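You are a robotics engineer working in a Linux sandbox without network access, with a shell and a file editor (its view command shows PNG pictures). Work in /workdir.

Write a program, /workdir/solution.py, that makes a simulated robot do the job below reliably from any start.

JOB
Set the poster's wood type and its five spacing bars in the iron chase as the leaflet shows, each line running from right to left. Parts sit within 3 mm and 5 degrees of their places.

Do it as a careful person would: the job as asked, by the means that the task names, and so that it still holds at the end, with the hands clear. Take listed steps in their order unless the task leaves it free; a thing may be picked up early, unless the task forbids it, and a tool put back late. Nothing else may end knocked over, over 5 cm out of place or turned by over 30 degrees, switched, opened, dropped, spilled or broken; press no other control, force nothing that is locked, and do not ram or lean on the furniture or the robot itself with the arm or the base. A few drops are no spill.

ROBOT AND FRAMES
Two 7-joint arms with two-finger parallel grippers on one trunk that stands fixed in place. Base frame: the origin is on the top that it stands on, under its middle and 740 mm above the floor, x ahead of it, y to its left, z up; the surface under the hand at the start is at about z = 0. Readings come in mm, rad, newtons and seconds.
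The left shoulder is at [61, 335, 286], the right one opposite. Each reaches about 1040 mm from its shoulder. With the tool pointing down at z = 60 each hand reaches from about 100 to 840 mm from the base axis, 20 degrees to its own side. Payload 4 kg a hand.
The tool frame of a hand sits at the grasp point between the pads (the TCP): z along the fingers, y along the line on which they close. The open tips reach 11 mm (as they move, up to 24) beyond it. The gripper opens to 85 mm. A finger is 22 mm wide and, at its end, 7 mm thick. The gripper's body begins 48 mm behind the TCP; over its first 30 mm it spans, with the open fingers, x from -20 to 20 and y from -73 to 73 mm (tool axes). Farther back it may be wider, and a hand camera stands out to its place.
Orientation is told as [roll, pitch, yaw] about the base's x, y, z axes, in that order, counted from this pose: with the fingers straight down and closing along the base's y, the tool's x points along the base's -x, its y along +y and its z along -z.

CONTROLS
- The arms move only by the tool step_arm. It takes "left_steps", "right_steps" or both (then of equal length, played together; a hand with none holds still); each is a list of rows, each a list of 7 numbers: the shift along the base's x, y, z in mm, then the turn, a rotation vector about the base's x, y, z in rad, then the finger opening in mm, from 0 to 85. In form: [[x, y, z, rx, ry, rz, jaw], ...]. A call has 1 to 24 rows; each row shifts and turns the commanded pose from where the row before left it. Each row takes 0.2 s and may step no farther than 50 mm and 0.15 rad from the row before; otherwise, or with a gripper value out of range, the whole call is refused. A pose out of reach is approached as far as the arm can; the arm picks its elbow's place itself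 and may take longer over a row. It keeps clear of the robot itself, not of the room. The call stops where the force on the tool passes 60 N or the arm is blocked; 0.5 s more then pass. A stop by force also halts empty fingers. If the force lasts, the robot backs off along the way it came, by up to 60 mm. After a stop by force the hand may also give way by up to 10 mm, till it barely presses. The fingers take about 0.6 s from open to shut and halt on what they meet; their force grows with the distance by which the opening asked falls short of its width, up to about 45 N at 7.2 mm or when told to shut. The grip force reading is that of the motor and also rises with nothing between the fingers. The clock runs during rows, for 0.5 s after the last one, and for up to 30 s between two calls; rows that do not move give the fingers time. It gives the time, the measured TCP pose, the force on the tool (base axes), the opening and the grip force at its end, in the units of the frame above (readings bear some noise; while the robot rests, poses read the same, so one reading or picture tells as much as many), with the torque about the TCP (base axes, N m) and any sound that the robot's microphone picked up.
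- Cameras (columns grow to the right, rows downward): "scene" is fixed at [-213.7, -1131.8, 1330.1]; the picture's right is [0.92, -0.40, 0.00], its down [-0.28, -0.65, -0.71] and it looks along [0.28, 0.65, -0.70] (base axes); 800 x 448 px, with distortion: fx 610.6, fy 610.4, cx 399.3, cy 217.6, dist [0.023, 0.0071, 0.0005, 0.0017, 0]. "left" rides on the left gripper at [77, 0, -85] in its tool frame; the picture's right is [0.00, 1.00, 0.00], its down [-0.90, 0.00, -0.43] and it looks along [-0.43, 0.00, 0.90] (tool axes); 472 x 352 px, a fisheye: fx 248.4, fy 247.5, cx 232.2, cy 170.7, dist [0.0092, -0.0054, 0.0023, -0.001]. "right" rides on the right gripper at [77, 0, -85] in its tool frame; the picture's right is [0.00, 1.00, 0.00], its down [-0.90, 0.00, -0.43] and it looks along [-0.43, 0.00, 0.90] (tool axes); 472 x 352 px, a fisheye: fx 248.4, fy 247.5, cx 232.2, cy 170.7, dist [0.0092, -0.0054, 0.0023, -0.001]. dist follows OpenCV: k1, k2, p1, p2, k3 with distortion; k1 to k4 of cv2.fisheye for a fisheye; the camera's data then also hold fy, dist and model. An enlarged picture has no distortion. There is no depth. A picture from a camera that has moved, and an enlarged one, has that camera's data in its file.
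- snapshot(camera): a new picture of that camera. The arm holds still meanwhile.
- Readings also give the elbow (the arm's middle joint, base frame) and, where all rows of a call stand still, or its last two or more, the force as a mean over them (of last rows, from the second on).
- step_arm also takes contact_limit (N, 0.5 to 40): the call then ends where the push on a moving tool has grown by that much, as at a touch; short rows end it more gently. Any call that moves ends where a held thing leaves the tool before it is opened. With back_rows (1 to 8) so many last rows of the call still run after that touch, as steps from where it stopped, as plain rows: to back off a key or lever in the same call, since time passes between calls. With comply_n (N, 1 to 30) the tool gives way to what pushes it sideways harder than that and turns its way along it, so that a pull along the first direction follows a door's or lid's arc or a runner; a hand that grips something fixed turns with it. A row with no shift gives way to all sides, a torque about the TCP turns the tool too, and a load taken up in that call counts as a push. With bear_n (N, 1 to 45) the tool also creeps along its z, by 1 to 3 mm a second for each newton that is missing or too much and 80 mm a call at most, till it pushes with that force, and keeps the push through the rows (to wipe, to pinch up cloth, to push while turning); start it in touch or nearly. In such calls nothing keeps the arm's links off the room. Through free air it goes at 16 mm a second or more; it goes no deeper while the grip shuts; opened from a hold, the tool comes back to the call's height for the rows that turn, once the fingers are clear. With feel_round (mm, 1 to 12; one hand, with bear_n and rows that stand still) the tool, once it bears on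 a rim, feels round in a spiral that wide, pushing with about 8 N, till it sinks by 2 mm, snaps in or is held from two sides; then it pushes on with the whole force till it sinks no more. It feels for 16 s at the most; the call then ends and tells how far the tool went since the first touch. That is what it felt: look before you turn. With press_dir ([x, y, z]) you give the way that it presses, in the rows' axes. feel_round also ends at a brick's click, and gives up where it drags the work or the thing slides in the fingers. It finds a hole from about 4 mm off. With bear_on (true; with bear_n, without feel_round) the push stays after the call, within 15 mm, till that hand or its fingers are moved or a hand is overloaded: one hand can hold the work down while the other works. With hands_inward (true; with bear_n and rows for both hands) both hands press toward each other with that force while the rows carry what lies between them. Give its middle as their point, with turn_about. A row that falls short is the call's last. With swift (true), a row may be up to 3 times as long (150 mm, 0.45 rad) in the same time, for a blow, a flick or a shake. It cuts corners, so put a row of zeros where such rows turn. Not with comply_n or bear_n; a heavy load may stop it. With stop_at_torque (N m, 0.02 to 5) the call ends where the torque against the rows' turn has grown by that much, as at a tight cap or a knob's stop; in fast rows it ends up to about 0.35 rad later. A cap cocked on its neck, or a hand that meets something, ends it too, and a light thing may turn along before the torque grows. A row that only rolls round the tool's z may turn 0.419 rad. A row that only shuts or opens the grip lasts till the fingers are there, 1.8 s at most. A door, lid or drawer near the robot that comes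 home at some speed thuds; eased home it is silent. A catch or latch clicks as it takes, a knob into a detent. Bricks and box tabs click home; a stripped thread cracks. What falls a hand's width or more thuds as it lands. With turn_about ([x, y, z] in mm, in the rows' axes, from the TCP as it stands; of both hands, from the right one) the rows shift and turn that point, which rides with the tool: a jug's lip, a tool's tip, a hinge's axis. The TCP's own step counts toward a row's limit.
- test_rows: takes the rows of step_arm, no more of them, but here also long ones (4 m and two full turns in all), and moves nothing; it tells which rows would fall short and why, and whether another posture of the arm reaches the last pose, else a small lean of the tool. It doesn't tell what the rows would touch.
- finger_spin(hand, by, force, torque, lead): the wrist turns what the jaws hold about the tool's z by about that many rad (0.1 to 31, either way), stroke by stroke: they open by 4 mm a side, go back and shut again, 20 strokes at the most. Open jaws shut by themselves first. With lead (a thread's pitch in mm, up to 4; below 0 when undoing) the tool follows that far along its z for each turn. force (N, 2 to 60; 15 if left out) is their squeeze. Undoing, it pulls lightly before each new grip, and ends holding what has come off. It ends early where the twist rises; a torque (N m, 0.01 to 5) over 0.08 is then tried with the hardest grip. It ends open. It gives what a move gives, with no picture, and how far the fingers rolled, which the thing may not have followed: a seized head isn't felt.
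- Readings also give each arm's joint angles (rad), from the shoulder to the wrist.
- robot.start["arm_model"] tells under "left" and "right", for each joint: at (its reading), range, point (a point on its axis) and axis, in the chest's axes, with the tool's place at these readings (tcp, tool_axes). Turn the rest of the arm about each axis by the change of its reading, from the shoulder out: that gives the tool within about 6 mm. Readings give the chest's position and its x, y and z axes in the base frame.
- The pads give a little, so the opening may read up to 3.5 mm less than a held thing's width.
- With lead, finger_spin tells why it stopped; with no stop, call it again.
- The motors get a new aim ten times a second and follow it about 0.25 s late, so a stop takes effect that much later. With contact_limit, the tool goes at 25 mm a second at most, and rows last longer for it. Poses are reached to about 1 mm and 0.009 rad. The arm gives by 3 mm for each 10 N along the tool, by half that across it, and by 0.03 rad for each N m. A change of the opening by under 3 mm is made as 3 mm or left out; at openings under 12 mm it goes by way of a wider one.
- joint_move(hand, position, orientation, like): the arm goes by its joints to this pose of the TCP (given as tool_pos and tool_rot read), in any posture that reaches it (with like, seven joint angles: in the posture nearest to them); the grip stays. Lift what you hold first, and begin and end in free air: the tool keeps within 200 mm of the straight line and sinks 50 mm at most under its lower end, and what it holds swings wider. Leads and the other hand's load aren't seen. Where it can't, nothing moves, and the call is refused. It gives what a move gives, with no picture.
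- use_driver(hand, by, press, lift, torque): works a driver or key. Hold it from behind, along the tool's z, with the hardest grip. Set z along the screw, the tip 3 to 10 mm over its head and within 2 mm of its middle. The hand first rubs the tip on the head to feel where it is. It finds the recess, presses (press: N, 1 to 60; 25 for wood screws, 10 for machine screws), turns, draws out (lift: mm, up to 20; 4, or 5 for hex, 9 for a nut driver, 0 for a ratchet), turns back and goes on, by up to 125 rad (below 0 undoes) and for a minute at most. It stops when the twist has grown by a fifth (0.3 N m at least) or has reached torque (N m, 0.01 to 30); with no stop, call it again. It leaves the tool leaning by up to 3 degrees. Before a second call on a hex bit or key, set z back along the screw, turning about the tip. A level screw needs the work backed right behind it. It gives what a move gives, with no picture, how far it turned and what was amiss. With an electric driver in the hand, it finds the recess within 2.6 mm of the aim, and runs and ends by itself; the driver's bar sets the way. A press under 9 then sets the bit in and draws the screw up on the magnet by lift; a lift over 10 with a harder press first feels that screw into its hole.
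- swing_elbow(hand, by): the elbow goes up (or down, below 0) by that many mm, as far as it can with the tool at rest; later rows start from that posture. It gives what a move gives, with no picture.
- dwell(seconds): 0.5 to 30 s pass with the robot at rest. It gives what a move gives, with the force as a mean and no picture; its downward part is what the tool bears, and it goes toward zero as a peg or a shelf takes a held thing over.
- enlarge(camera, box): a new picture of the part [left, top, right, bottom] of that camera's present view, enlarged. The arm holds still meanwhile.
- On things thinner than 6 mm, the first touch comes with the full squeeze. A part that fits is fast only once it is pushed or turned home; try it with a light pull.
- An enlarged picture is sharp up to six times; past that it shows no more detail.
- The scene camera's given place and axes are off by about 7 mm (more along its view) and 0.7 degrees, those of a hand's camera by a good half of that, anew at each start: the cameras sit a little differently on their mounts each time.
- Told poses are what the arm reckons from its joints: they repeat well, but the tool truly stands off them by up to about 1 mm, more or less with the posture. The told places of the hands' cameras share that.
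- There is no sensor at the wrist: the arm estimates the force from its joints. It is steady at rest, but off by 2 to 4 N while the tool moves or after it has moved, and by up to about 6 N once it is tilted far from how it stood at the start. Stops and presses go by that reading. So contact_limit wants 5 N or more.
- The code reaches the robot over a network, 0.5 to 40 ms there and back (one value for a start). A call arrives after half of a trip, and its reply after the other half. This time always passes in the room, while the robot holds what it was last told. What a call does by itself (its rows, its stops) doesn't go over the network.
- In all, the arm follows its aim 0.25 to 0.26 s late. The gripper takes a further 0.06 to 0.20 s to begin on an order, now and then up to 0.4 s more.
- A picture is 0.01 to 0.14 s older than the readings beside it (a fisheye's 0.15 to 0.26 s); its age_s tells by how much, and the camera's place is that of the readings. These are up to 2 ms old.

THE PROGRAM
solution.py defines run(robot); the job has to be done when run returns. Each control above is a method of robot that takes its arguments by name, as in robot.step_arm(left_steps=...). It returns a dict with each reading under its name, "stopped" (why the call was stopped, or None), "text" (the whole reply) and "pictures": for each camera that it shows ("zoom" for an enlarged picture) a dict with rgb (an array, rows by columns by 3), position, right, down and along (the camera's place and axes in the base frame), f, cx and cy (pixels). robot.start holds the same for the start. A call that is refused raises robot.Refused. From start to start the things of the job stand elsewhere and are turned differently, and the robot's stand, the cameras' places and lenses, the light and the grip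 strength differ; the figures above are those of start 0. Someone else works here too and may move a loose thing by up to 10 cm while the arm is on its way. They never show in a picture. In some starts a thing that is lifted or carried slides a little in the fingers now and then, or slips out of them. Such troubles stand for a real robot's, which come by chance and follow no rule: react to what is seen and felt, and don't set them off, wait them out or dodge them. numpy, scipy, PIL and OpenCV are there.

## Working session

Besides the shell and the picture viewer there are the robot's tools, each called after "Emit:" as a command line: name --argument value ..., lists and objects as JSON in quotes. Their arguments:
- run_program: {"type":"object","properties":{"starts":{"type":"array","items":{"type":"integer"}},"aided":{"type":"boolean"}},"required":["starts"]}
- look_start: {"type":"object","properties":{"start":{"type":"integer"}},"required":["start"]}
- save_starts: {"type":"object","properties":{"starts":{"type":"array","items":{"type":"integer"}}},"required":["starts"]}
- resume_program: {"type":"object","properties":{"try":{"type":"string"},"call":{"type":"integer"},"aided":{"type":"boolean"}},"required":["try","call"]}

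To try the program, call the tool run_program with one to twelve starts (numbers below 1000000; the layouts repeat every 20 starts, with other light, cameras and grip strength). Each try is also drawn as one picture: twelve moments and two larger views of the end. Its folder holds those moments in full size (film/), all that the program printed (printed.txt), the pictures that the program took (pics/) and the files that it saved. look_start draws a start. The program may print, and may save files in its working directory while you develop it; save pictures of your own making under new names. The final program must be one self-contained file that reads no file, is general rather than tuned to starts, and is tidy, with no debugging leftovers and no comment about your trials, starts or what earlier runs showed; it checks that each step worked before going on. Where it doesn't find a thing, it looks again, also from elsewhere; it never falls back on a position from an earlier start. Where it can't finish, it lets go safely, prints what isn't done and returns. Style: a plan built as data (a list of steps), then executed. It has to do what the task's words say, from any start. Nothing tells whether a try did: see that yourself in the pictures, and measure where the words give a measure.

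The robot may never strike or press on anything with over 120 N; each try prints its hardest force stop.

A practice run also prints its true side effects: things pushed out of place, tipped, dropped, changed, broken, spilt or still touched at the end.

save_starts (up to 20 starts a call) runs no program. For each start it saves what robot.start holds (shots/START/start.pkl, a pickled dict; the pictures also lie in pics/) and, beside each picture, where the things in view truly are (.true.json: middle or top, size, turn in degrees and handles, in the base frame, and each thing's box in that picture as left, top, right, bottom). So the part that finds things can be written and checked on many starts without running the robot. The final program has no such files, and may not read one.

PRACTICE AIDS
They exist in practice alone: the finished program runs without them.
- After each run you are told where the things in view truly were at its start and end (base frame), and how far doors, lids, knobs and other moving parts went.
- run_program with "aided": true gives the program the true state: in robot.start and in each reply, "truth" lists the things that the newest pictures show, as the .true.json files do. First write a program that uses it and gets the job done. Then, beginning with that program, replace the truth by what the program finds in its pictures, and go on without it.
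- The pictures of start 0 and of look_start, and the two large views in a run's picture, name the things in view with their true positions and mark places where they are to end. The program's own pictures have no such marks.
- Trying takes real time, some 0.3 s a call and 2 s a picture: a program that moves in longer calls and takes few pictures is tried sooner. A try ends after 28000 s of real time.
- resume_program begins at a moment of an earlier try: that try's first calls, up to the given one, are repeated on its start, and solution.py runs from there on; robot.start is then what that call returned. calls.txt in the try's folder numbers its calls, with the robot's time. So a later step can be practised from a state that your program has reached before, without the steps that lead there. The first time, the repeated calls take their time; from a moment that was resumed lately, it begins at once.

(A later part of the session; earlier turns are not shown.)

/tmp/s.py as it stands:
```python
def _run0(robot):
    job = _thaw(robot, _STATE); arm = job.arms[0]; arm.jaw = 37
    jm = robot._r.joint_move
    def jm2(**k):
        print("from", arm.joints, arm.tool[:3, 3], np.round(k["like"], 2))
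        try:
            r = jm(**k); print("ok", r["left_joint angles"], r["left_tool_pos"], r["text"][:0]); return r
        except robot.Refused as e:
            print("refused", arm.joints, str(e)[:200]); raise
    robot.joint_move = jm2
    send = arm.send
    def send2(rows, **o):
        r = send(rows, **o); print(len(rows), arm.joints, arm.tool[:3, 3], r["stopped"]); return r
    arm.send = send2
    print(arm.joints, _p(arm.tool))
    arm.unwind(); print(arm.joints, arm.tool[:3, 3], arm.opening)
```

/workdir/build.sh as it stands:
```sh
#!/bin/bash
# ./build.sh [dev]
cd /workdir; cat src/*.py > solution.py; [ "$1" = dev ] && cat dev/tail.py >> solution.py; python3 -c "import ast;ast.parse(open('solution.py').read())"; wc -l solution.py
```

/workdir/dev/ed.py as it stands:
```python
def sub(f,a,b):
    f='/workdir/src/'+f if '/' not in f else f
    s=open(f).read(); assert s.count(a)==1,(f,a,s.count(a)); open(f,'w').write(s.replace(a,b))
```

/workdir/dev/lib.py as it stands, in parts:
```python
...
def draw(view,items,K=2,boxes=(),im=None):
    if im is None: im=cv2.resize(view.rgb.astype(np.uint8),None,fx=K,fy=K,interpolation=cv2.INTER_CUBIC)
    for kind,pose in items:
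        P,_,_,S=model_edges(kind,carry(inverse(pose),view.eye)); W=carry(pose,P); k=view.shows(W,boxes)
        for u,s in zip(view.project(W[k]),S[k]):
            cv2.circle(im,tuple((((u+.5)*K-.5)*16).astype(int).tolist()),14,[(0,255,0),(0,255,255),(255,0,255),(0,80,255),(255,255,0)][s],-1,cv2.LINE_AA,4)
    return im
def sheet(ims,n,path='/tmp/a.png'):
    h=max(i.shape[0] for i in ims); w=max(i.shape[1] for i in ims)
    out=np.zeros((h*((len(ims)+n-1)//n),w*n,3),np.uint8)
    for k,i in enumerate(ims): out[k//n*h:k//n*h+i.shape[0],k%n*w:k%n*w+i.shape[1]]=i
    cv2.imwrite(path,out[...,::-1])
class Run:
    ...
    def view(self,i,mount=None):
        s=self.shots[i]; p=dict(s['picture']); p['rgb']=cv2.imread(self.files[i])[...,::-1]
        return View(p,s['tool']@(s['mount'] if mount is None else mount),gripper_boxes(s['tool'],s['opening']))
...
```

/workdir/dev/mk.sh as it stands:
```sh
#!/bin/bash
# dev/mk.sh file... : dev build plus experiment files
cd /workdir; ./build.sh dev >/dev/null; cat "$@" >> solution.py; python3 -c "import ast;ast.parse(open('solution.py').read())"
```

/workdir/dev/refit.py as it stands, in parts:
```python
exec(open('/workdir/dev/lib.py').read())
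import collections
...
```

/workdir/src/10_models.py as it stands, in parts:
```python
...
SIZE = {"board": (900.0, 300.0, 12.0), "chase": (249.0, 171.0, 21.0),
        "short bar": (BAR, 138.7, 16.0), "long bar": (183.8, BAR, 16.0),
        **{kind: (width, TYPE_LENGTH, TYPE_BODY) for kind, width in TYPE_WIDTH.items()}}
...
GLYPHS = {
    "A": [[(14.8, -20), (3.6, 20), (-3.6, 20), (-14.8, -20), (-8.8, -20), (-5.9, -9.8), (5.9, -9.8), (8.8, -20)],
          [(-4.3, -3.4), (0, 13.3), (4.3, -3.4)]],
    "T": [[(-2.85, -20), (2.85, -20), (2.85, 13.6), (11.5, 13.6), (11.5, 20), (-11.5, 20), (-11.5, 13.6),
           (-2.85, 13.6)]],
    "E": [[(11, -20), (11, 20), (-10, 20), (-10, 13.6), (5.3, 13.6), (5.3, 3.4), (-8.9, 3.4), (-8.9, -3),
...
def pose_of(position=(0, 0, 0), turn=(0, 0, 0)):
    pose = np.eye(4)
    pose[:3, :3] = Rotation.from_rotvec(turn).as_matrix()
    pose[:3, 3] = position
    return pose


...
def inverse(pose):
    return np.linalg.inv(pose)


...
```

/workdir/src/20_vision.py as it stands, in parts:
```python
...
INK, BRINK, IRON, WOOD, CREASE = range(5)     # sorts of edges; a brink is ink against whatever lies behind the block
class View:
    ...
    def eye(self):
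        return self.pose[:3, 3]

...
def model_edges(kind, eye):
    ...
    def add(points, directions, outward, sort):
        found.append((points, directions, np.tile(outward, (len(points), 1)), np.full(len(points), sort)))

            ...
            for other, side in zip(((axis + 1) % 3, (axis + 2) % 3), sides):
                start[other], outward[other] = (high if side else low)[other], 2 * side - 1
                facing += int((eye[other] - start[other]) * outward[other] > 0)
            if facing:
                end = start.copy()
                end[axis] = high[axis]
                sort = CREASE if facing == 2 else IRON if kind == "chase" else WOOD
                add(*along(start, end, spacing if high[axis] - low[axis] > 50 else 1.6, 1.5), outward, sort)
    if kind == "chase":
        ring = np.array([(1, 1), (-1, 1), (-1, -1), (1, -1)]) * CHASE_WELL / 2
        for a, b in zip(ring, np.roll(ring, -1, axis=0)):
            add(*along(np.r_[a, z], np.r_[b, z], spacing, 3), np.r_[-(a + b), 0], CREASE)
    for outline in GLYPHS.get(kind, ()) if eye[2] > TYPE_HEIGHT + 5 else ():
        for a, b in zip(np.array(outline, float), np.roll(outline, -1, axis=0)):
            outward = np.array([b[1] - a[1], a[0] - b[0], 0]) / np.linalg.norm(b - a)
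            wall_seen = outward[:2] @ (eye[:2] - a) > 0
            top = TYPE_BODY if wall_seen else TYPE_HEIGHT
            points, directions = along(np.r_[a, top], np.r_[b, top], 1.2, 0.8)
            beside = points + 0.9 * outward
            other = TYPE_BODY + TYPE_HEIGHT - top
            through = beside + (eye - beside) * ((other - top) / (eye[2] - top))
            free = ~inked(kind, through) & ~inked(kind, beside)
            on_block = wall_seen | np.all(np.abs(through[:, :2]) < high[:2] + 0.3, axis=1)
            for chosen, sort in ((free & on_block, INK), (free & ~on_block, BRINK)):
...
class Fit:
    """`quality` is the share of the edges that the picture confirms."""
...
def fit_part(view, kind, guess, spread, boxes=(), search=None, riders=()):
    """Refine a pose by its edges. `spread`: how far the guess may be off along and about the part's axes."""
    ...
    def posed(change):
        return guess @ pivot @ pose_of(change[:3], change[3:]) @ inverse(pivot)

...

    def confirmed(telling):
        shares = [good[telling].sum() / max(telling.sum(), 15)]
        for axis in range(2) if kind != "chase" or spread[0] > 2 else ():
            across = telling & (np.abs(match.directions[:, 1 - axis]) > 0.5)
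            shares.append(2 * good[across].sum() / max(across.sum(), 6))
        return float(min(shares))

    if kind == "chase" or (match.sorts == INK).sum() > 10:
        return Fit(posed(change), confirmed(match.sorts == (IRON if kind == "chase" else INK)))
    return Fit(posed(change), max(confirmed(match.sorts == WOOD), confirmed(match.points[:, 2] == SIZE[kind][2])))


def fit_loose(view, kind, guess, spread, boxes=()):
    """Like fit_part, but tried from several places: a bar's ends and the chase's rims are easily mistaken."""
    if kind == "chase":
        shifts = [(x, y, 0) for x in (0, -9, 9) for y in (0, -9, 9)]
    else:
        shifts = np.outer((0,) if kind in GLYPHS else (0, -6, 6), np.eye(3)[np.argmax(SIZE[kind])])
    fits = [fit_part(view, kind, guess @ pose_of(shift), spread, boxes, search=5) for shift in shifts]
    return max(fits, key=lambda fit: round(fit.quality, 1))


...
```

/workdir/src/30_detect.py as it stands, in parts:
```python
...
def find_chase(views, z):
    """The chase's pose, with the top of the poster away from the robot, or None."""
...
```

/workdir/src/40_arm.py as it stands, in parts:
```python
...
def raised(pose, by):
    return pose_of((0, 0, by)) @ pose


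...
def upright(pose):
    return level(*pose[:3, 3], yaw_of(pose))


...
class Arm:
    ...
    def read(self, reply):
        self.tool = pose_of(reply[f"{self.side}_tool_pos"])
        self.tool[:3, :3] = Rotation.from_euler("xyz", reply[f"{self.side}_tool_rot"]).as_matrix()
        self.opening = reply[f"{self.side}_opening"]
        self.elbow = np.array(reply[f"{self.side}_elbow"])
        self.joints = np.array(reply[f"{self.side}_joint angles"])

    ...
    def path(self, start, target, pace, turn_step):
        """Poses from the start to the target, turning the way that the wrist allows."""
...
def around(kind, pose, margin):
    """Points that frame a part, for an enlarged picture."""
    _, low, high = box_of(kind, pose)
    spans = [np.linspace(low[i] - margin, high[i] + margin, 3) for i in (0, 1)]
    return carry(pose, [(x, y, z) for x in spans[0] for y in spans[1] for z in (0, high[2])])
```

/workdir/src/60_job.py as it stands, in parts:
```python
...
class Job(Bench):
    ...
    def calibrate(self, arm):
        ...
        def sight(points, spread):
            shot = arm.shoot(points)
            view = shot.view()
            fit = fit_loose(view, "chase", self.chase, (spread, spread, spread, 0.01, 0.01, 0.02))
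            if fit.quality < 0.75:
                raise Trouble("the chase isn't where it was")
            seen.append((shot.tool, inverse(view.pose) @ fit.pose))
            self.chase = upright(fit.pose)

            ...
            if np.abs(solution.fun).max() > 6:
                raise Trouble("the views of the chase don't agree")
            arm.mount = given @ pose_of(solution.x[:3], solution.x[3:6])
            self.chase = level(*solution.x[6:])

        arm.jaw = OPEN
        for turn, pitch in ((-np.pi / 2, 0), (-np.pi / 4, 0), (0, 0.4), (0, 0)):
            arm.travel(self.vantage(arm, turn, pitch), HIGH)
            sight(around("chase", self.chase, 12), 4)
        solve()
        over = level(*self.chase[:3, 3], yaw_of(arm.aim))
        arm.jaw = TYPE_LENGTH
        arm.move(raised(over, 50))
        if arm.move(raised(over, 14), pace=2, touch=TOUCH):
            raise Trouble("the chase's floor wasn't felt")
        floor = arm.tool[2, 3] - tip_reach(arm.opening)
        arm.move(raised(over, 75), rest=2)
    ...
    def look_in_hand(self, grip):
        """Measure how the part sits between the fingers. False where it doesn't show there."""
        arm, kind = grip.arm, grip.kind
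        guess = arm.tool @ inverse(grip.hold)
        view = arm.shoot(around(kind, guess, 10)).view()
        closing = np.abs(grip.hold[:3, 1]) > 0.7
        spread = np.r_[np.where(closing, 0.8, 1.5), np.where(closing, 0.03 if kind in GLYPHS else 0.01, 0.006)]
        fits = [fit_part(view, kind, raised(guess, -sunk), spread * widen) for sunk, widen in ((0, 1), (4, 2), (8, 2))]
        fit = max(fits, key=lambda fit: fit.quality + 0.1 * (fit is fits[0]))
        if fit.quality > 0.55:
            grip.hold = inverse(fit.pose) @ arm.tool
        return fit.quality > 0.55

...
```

View /tmp/a.png

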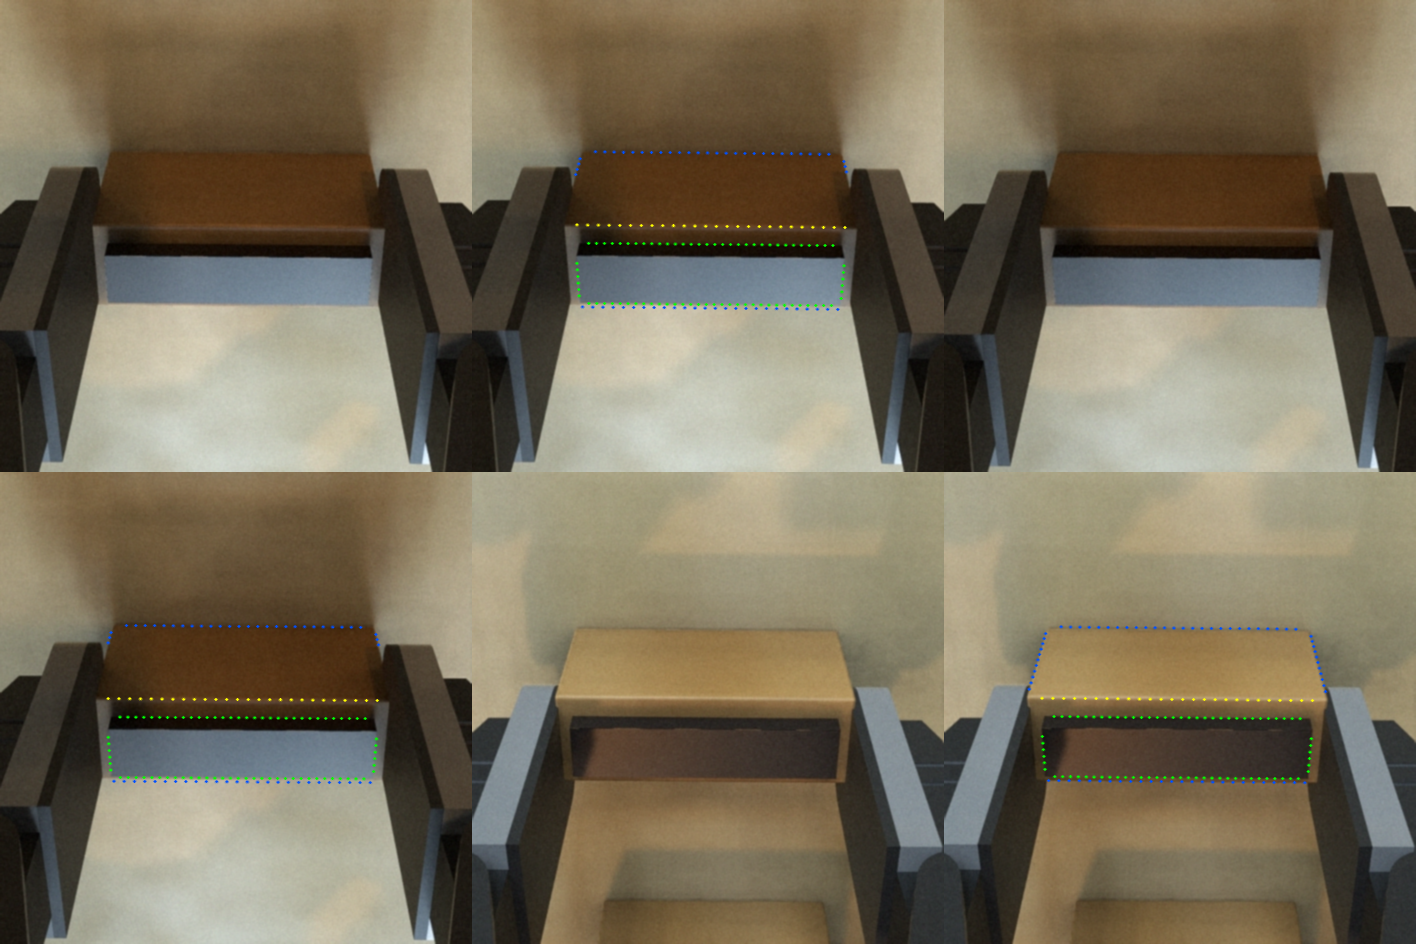

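```bash
cd /workdir && cat > /tmp/e.py <<'EOF'
import sys; sys.path.insert(0,'/workdir/dev')
from ed import sub
f='/workdir/src/20_vision.py'
sub(f,'''        for axis in range(2) if kind != "chase" or spread[0] > 2 else ():
            across''','''        for axis in np.flatnonzero(spread[:2] > (2 if kind == "chase" else 1)):
            across''')
sub(f,'''    if kind == "chase" or (match.sorts == INK).sum() > 10:
        return Fit(posed(change), confirmed(match.sorts == (IRON if kind == "chase" else INK)))
    return Fit(posed(change), max(confirmed(match.sorts == WOOD), confirmed(match.points[:, 2] == SIZE[kind][2])))
''','''    if kind == "chase":
        choices = [match.sorts == IRON]
    elif (match.sorts == INK).sum() > 10:
        choices = [match.sorts == INK, match.sorts != BRINK]        # glare may wash the ink's edges out
    else:
        choices = [match.sorts == WOOD, match.points[:, 2] == SIZE[kind][2]]
    return Fit(posed(change), max(map(confirmed, choices)))
''')
f='/workdir/src/60_job.py'
sub(f,'''        spread = np.r_[np.where(closing, 0.8, 1.5), np.where(closing, 0.03 if kind in GLYPHS else 0.01, 0.006)]
        fits = [fit_part(view, kind, raised(guess, -sunk), spread * widen) for sunk, widen in ((0, 1), (4, 2), (8, 2))]
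''','''        turns = np.where(closing, 0.03 if kind in GLYPHS else 0.01, 0.006)
        fits = [fit_part(view, kind, raised(guess, -sunk), np.r_[np.where(closing, 0.8, 1.5 * widen), turns * widen])
                for sunk, widen in ((0, 1), (4, 2), (8, 2))]
''')
EOF
python3 /tmp/e.py; cat dev/refit.py
cat > /tmp/d.py <<'EOF'
exec(open('/workdir/dev/lib.py').read())
for s in sys.argv[1:]:
    R=Run(s); o=[]; seen=set(); neg=[]
    for f in R.fits:
        if f['who']=='look_in_hand' and f['shot'] not in seen:
            seen.add(f['shot']); v=R.view(f['shot']); v.pose=f['cam']
            g=fit_part(v,f['kind'],f['guess'],f['spread'])
            o.append('%.2f%s(%.2f,%d)'%(g.quality,f['kind'],f['q'],f['shot']))
            ax=0 if f['spread'][0]>1 else 1
            for d in (-12,-7,7,12):
                g2=fit_part(v,f['kind'],f['guess']@pose_of(d*np.eye(3)[ax]),f['spread'])
                if np.abs(g2.pose-g.pose).max()>2: neg.append('%.2f%s%+d'%(g2.quality,f['kind'],d))
    print(s,sorted(o)[:5],sorted(neg)[-4:],flush=True)
EOF
(python3 /tmp/d.py 033_start10 033_start11 033_start12 033_start13 >/tmp/d1.txt &); python3 /tmp/d.py 033_start14 033_start15 033_start16 033_start17; sleep 3; cat /tmp/d1.txt
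```

```text
exec(open('/workdir/dev/lib.py').read())
import collections
for d in sys.argv[1:]:
    R=Run(d); q=collections.defaultdict(list); last=None; views={}
    for f in R.fits:
        if f['who'] not in('inspect','look_in_hand','fit_chase'): continue
        if f['who']=='look_in_hand' and last==f['shot']: continue
        if f['who']=='look_in_hand': last=f['shot']
        if f['shot'] not in views: views={f['shot']:R.view(f['shot'])}
        g=fit_part(views[f['shot']],f['kind'],f['guess'],f['spread'],f['boxes'],riders=f['riders'])
        q[f['who'][:4]+':'+(f['kind'][:5] if len(f['kind'])>1 else 'type')].append((round(g.quality,2),f['kind'][0],f['shot']))
    print(d,' | '.join(k+' '+' '.join('%.2f%s%d'%x for x in sorted(v)[:2]) for k,v in q.items()))
033_start14 ['0.74E(0.74,62)', '0.74R(0.69,67)', '0.74R(0.70,103)', '0.75E(0.75,47)', '0.77E(0.77,96)'] ['0.49I-7', '0.93long bar-7', '0.94long bar+7', '0.94long bar-7']
033_start15 ['0.63E(0.57,62)', '0.72E(0.69,63)', '0.72R(0.69,67)', '0.74R(0.74,105)', '0.77E(0.77,98)'] ['0.43T-7', '0.44V-7', '0.48R-7', '0.49I-7']
033_start16 ['0.78E(0.78,111)', '0.78E(0.78,112)', '0.79E(0.79,62)', '0.79E(0.79,77)', '0.79E(0.79,78)'] ['0.45I-12', '0.47I-7', '0.47R-7', '0.49I-7']
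033_start17 ['0.76long bar(0.76,41)', '0.78E(0.78,66)', '0.78R(0.68,119)', '0.78long bar(0.78,32)', '0.79E(0.79,115)'] ['0.41T-7', '0.41T-7', '0.48I-7', '0.54R-7']
033_start10 ['0.82I(0.79,65)', '0.84E(0.84,70)', '0.84R(0.78,109)', '0.85E(0.85,71)', '0.86T(0.83,116)'] ['0.55R-7', '0.93long bar-7', '0.93long bar-7', '0.94long bar+7']
033_start11 ['0.83E(0.83,63)', '0.83long bar(0.83,47)', '0.84!(0.84,159)', '0.84E(0.84,121)', '0.85E(0.85,120)'] ['0.46E+7', '0.46I+12', '0.50L+7', '0.52L+7']
033_start12 ['0.77E(0.77,63)', '0.78E(0.78,48)', '0.78E(0.78,94)', '0.79E(0.79,95)', '0.80E(0.80,47)'] ['0.71E-7', '0.72V-7', '0.78L-7', '0.94long bar-7']
033_start13 ['0.71E(0.70,125)', '0.73E(0.72,48)', '0.73E(0.73,47)', '0.74E(0.74,160)', '0.79E(0.79,159)'] ['0.57I+7', '0.66I-12', '0.94long bar+7', '0.94long bar-7']
```

```bash
cd /workdir && cat > /tmp/d.py <<'EOF'
exec(open('/workdir/dev/lib.py').read())
ims=[]
for s in (11,16):
    R=Run('033_start%d'%s)
    f=[f for f in R.fits if f['shot']==6][0]; v=R.view(6); v.pose=f['cam']
    ims.append(draw(v,[(f['kind'],f['pose'])],1.5))
    for x in (0,-9,9):
        for y in (0,-9,9):
            g=fit_part(v,'chase',f['guess']@pose_of((x,y,0)),f['spread'],search=5)
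            print(s,x,y,'%.2f'%g.quality,(inverse(f['guess'])@g.pose)[:3,3])
    print(f['guess'][:3,3])
sheet(ims,2)
EOF
python3 /tmp/d.py
```

```text
11 0 0 0.51 [-0.45 -4.08 -5.69]
11 0 -9 0.67 [-0.82 -7.72 -5.14]
11 0 9 0.48 [-2.3  11.72 -1.91]
11 -9 0 0.01 [-8.62 -3.71 -0.12]
11 -9 -9 0.00 [-10.83  -7.85  -4.86]
11 -9 9 0.01 [-8.68 11.66 -0.12]
11 9 0 0.52 [ 4.44 -4.06 -5.45]
11 9 -9 0.67 [ 4.72 -7.7  -5.18]
11 9 9 0.50 [ 7.15 11.73  0.27]
[263.23 129.97  19.09]
16 0 0 0.00 [ 2.89 -1.41 -0.38]
16 0 -9 0.65 [ 2.   -9.15  1.6 ]
16 0 9 0.55 [ 1.44 11.43  2.29]
16 -9 0 0.00 [-12.56  -0.88  -0.56]
16 -9 -9 0.59 [-13.58  -9.43   2.02]
16 -9 9 0.52 [-13.93  11.35   2.36]
16 9 0 0.50 [ 8.24 -4.8   2.57]
16 9 -9 0.64 [ 8.18 -9.34  2.12]
16 9 9 0.54 [ 7.96 11.56  2.11]
[263.65 132.4   18.89]
```

View /tmp/a.png

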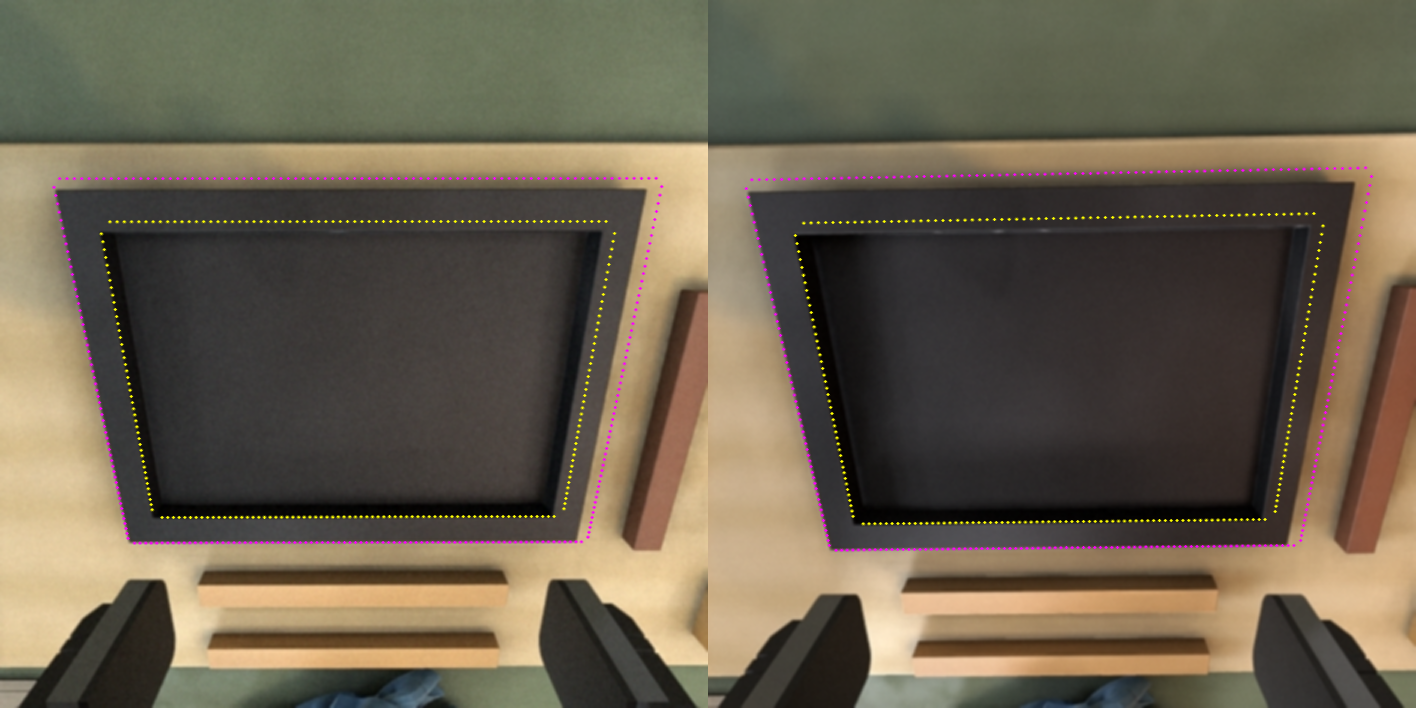

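```bash
cd /workdir && cat > /tmp/d.py <<'EOF'
exec(open('/workdir/dev/lib.py').read())
import time
rng=np.random.default_rng(0)
S9=[(x,y,0) for x in (0,-9,9) for y in (0,-9,9)]
def A(v,g): return max((fit_part(v,'chase',g@pose_of(s),(4,4,4,.01,.01,.02),search=5) for s in S9),key=lambda f:round(f.quality,1))
def B(v,g): return max((fit_part(v,'chase',g@pose_of(s),(6,6,10,.01,.01,.02),search=10) for s in S9),key=lambda f:round(f.quality,1))
def C(v,g): return max((fit_part(v,'chase',g@pose_of(s),(6,6,10,.01,.01,.02),search=r) for s in S9 for r in (5,12)),key=lambda f:round(f.quality,1))
res={k:[] for k in 'ABC'}; T={k:0 for k in 'ABC'}
for s in sys.argv[1:]:
    R=Run('033_start'+s)
    for f in [f for f in R.fits if f['who']=='sight' and f['q']>.9 and f['spread'][0]>2][::2]:
        v=R.view(f['shot']); v.pose=f['cam']
        for _ in range(3):
            g=upright(f['pose'])@pose_of(rng.normal(size=3)*(6,6,9),(0,0,rng.normal()*.01))
            for k,fn in zip('ABC',(A,B,C)):
                t=time.time(); r=fn(v,g); T[k]+=time.time()-t
                res[k].append((np.abs(r.pose-f['pose']).max()<1.5, r.quality>0.75))
for k in res: print(k,Counter(res[k]),T[k]/len(res[k]))
EOF
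(python3 /tmp/d.py 10 11 12 13 >/tmp/d1.txt &); python3 /tmp/d.py 14 15 16 17; sleep 8; cat /tmp/d1.txt
```

```text
A Counter({(np.True_, True): 34, (np.False_, False): 9, (np.False_, True): 5}) 0.17518721520900726
B Counter({(np.True_, True): 44, (np.False_, True): 3, (np.False_, False): 1}) 0.19554106891155243
C Counter({(np.True_, True): 44, (np.False_, True): 3, (np.False_, False): 1}) 0.3826415340105693
A Counter({(np.True_, True): 33, (np.False_, False): 10, (np.False_, True): 5}) 0.1755873809258143
B Counter({(np.True_, True): 44, (np.False_, True): 3, (np.False_, False): 1}) 0.1968145122130712
C Counter({(np.True_, True): 46, (np.False_, True): 2}) 0.38023947179317474
```

```bash
cd /workdir && cat > /tmp/d.py <<'EOF'
exec(open('/workdir/dev/lib.py').read())
import time
rng=np.random.default_rng(0)
S9=[(x,y,0) for x in (0,-9,9) for y in (0,-9,9)]
def B(v,g): return max((fit_part(v,'chase',g@pose_of(s),(6,6,10,.01,.01,.02),search=10) for s in S9),key=lambda f:round(f.quality,1))
def C(v,g):
    for _ in range(2):
        f=max((fit_part(v,'chase',g@pose_of(s),(6,6,10,.01,.01,.02),search=10) for s in S9),key=lambda f:f.quality)
        g=f.pose
    return f
res={k:[] for k in 'BC'}; T={k:0 for k in 'BC'}
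for s in sys.argv[1:]:
    R=Run('033_start'+s)
    for f in [f for f in R.fits if f['who']=='sight' and f['q']>.9 and f['spread'][0]>2][::2]:
        v=R.view(f['shot']); v.pose=f['cam']
        for _ in range(3):
            g=upright(f['pose'])@pose_of(rng.normal(size=3)*(6,6,9),(0,0,rng.normal()*.01))
            for k,fn in zip('BC',(B,C)):
                t=time.time(); r=fn(v,g); T[k]+=time.time()-t
                res[k].append((bool(np.abs(r.pose-f['pose']).max()<1.5), r.quality>0.75))
                if not res[k][-1][0]: print(k,s,f['shot'],'%.2f'%r.quality,(inverse(f['pose'])@r.pose)[:3,3],(inverse(f['pose'])@g)[:3,3])
for k in res: print(k,Counter(res[k]),T[k]/len(res[k]))
EOF
(python3 /tmp/d.py 10 11 12 13 >/tmp/d1.txt &); python3 /tmp/d.py 14 15 16 17; sleep 8; cat /tmp/d1.txt; cat runs/033_start1[0-7]/dev.txt | grep "fit sight" | awk '{print $6}' | sort | uniq -c
```

```text
B 14 8 0.78 [-11.32  -8.29 -25.02] [-13.95  -1.39 -11.2 ]
B 16 20 0.91 [ 13.43  -8.67 -24.7 ] [  8.49   6.89 -21.26]
B 17 6 0.79 [  8.6   -6.01 -17.42] [  2.06  -2.19 -17.09]
C 17 6 0.79 [  8.64  -6.02 -17.41] [  2.06  -2.19 -17.09]
B 17 13 0.72 [  8.63 -10.85 -16.93] [  2.18  -2.89 -17.48]
B Counter({(True, True): 44, (False, True): 3, (False, False): 1}) 0.20926049848397574
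C Counter({(True, True): 47, (False, True): 1}) 0.41835327943166095
B 10 8 0.67 [-15.75   0.02   0.09] [-13.89  -1.3  -11.29]
B 12 13 0.89 [ 13.21  -8.29 -24.82] [  8.34   6.99 -21.29]
B 13 6 0.77 [  8.26  -4.54 -18.18] [  1.91  -2.2  -17.11]
C 13 6 0.77 [  8.14  -4.33 -18.28] [  1.91  -2.2  -17.11]
B 13 13 0.88 [ 13.32  -8.26 -24.66] [  2.02  -2.66 -17.54]
B Counter({(True, True): 44, (False, True): 3, (False, False): 1}) 0.20112682382265726
C Counter({(True, True): 47, (False, True): 1}) 0.40952998399734497
      1 q0.65
      1 q0.67
      1 q0.94
      1 q0.95
      1 q0.97
      6 q0.98
      1 q0.99
     70 q1.00
```

```bash
cd /workdir && cat > /tmp/e.py <<'EOF'
import sys; sys.path.insert(0,'/workdir/dev')
from ed import sub
f='/workdir/src/20_vision.py'
sub(f,'''        shifts = [(x, y, 0) for x in (0, -9, 9) for y in (0, -9, 9)]
''','''        shifts = product((0, -9, 9), (0, -9, 9), (0, 1.5 * spread[2]))
''')
sub(f,'''spread, boxes, search=5) for shift in shifts]''','''spread, boxes, max(5, 1.6 * spread[0])) for shift in shifts]''')
f='/workdir/src/60_job.py'
sub(f,'''(spread, spread, spread, 0.01, 0.01, 0.02))
            if fit.quality < 0.75:''','''(spread, spread, 1.5 * spread, 0.01, 0.01, 0.02))
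            if fit.quality < 0.8:''')
sub(f,'''sight(around("chase", self.chase, 12), 4)''','''sight(around("chase", self.chase, 16), 6)''')
EOF
python3 /tmp/e.py
cat > /tmp/d.py <<'EOF'
exec(open('/workdir/dev/lib.py').read())
rng=np.random.default_rng(0); res=[]
for s in sys.argv[1:]:
    R=Run('033_start'+s)
    C=find_chase([R.view(i) for i in range(6)],12); print(s,C[:3,3])
    for f in [f for f in R.fits if f['who']=='sight']:
        v=R.view(f['shot']); v.pose=f['cam']; sp=6 if f['spread'][0]>2 else 1.2
        r=fit_loose(v,'chase',f['guess'],(sp,sp,1.5*sp,.01,.01,.02))
        if np.abs(r.pose-f['pose']).max()>.4 or r.quality<.95: print('  own guess',f['shot'],'%.2f %.2f'%(f['q'],r.quality),(inverse(f['pose'])@r.pose)[:3,3])
        if sp>2 and f['q']>.9:
          for _ in range(2):
            g=upright(f['pose'])@pose_of(rng.normal(size=3)*(6,6,9),(0,0,rng.normal()*.01))
            r=fit_loose(v,'chase',g,(sp,sp,1.5*sp,.01,.01,.02))
            res.append((bool(np.abs(r.pose-f['pose']).max()<1.5), r.quality>0.8))
print(Counter(res))
EOF
(python3 /tmp/d.py 10 11 12 13 >/tmp/d1.txt &); python3 /tmp/d.py 14 15 16 17; sleep 8; cat /tmp/d1.txt
```

```text
14 [258.63 129.04   6.12]
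15 [258.9  132.03  12.57]
16 [263.65 132.4   18.89]
  own guess 6 0.65 1.00 [ 3.19  3.71 -6.36]
17 [266.45 131.46  13.26]
Counter({(True, True): 63, (False, False): 1})
10 [256.97 123.86  10.89]
  own guess 8 0.94 0.94 [ 0. -0. -0.]
11 [263.23 129.98  19.09]
  own guess 6 0.67 1.00 [ 2.88  3.33 -5.95]
12 [259.03 126.62  11.65]
13 [257.3  126.92  13.74]
Counter({(True, True): 63, (False, True): 1})
```

```bash
cd /workdir; echo '_SEED,_ODDS,_COUNT = 2,0.3,6' > /tmp/s.py && dev/mk.sh dev/slips.py /tmp/s.py
```

```text
(no output)
```

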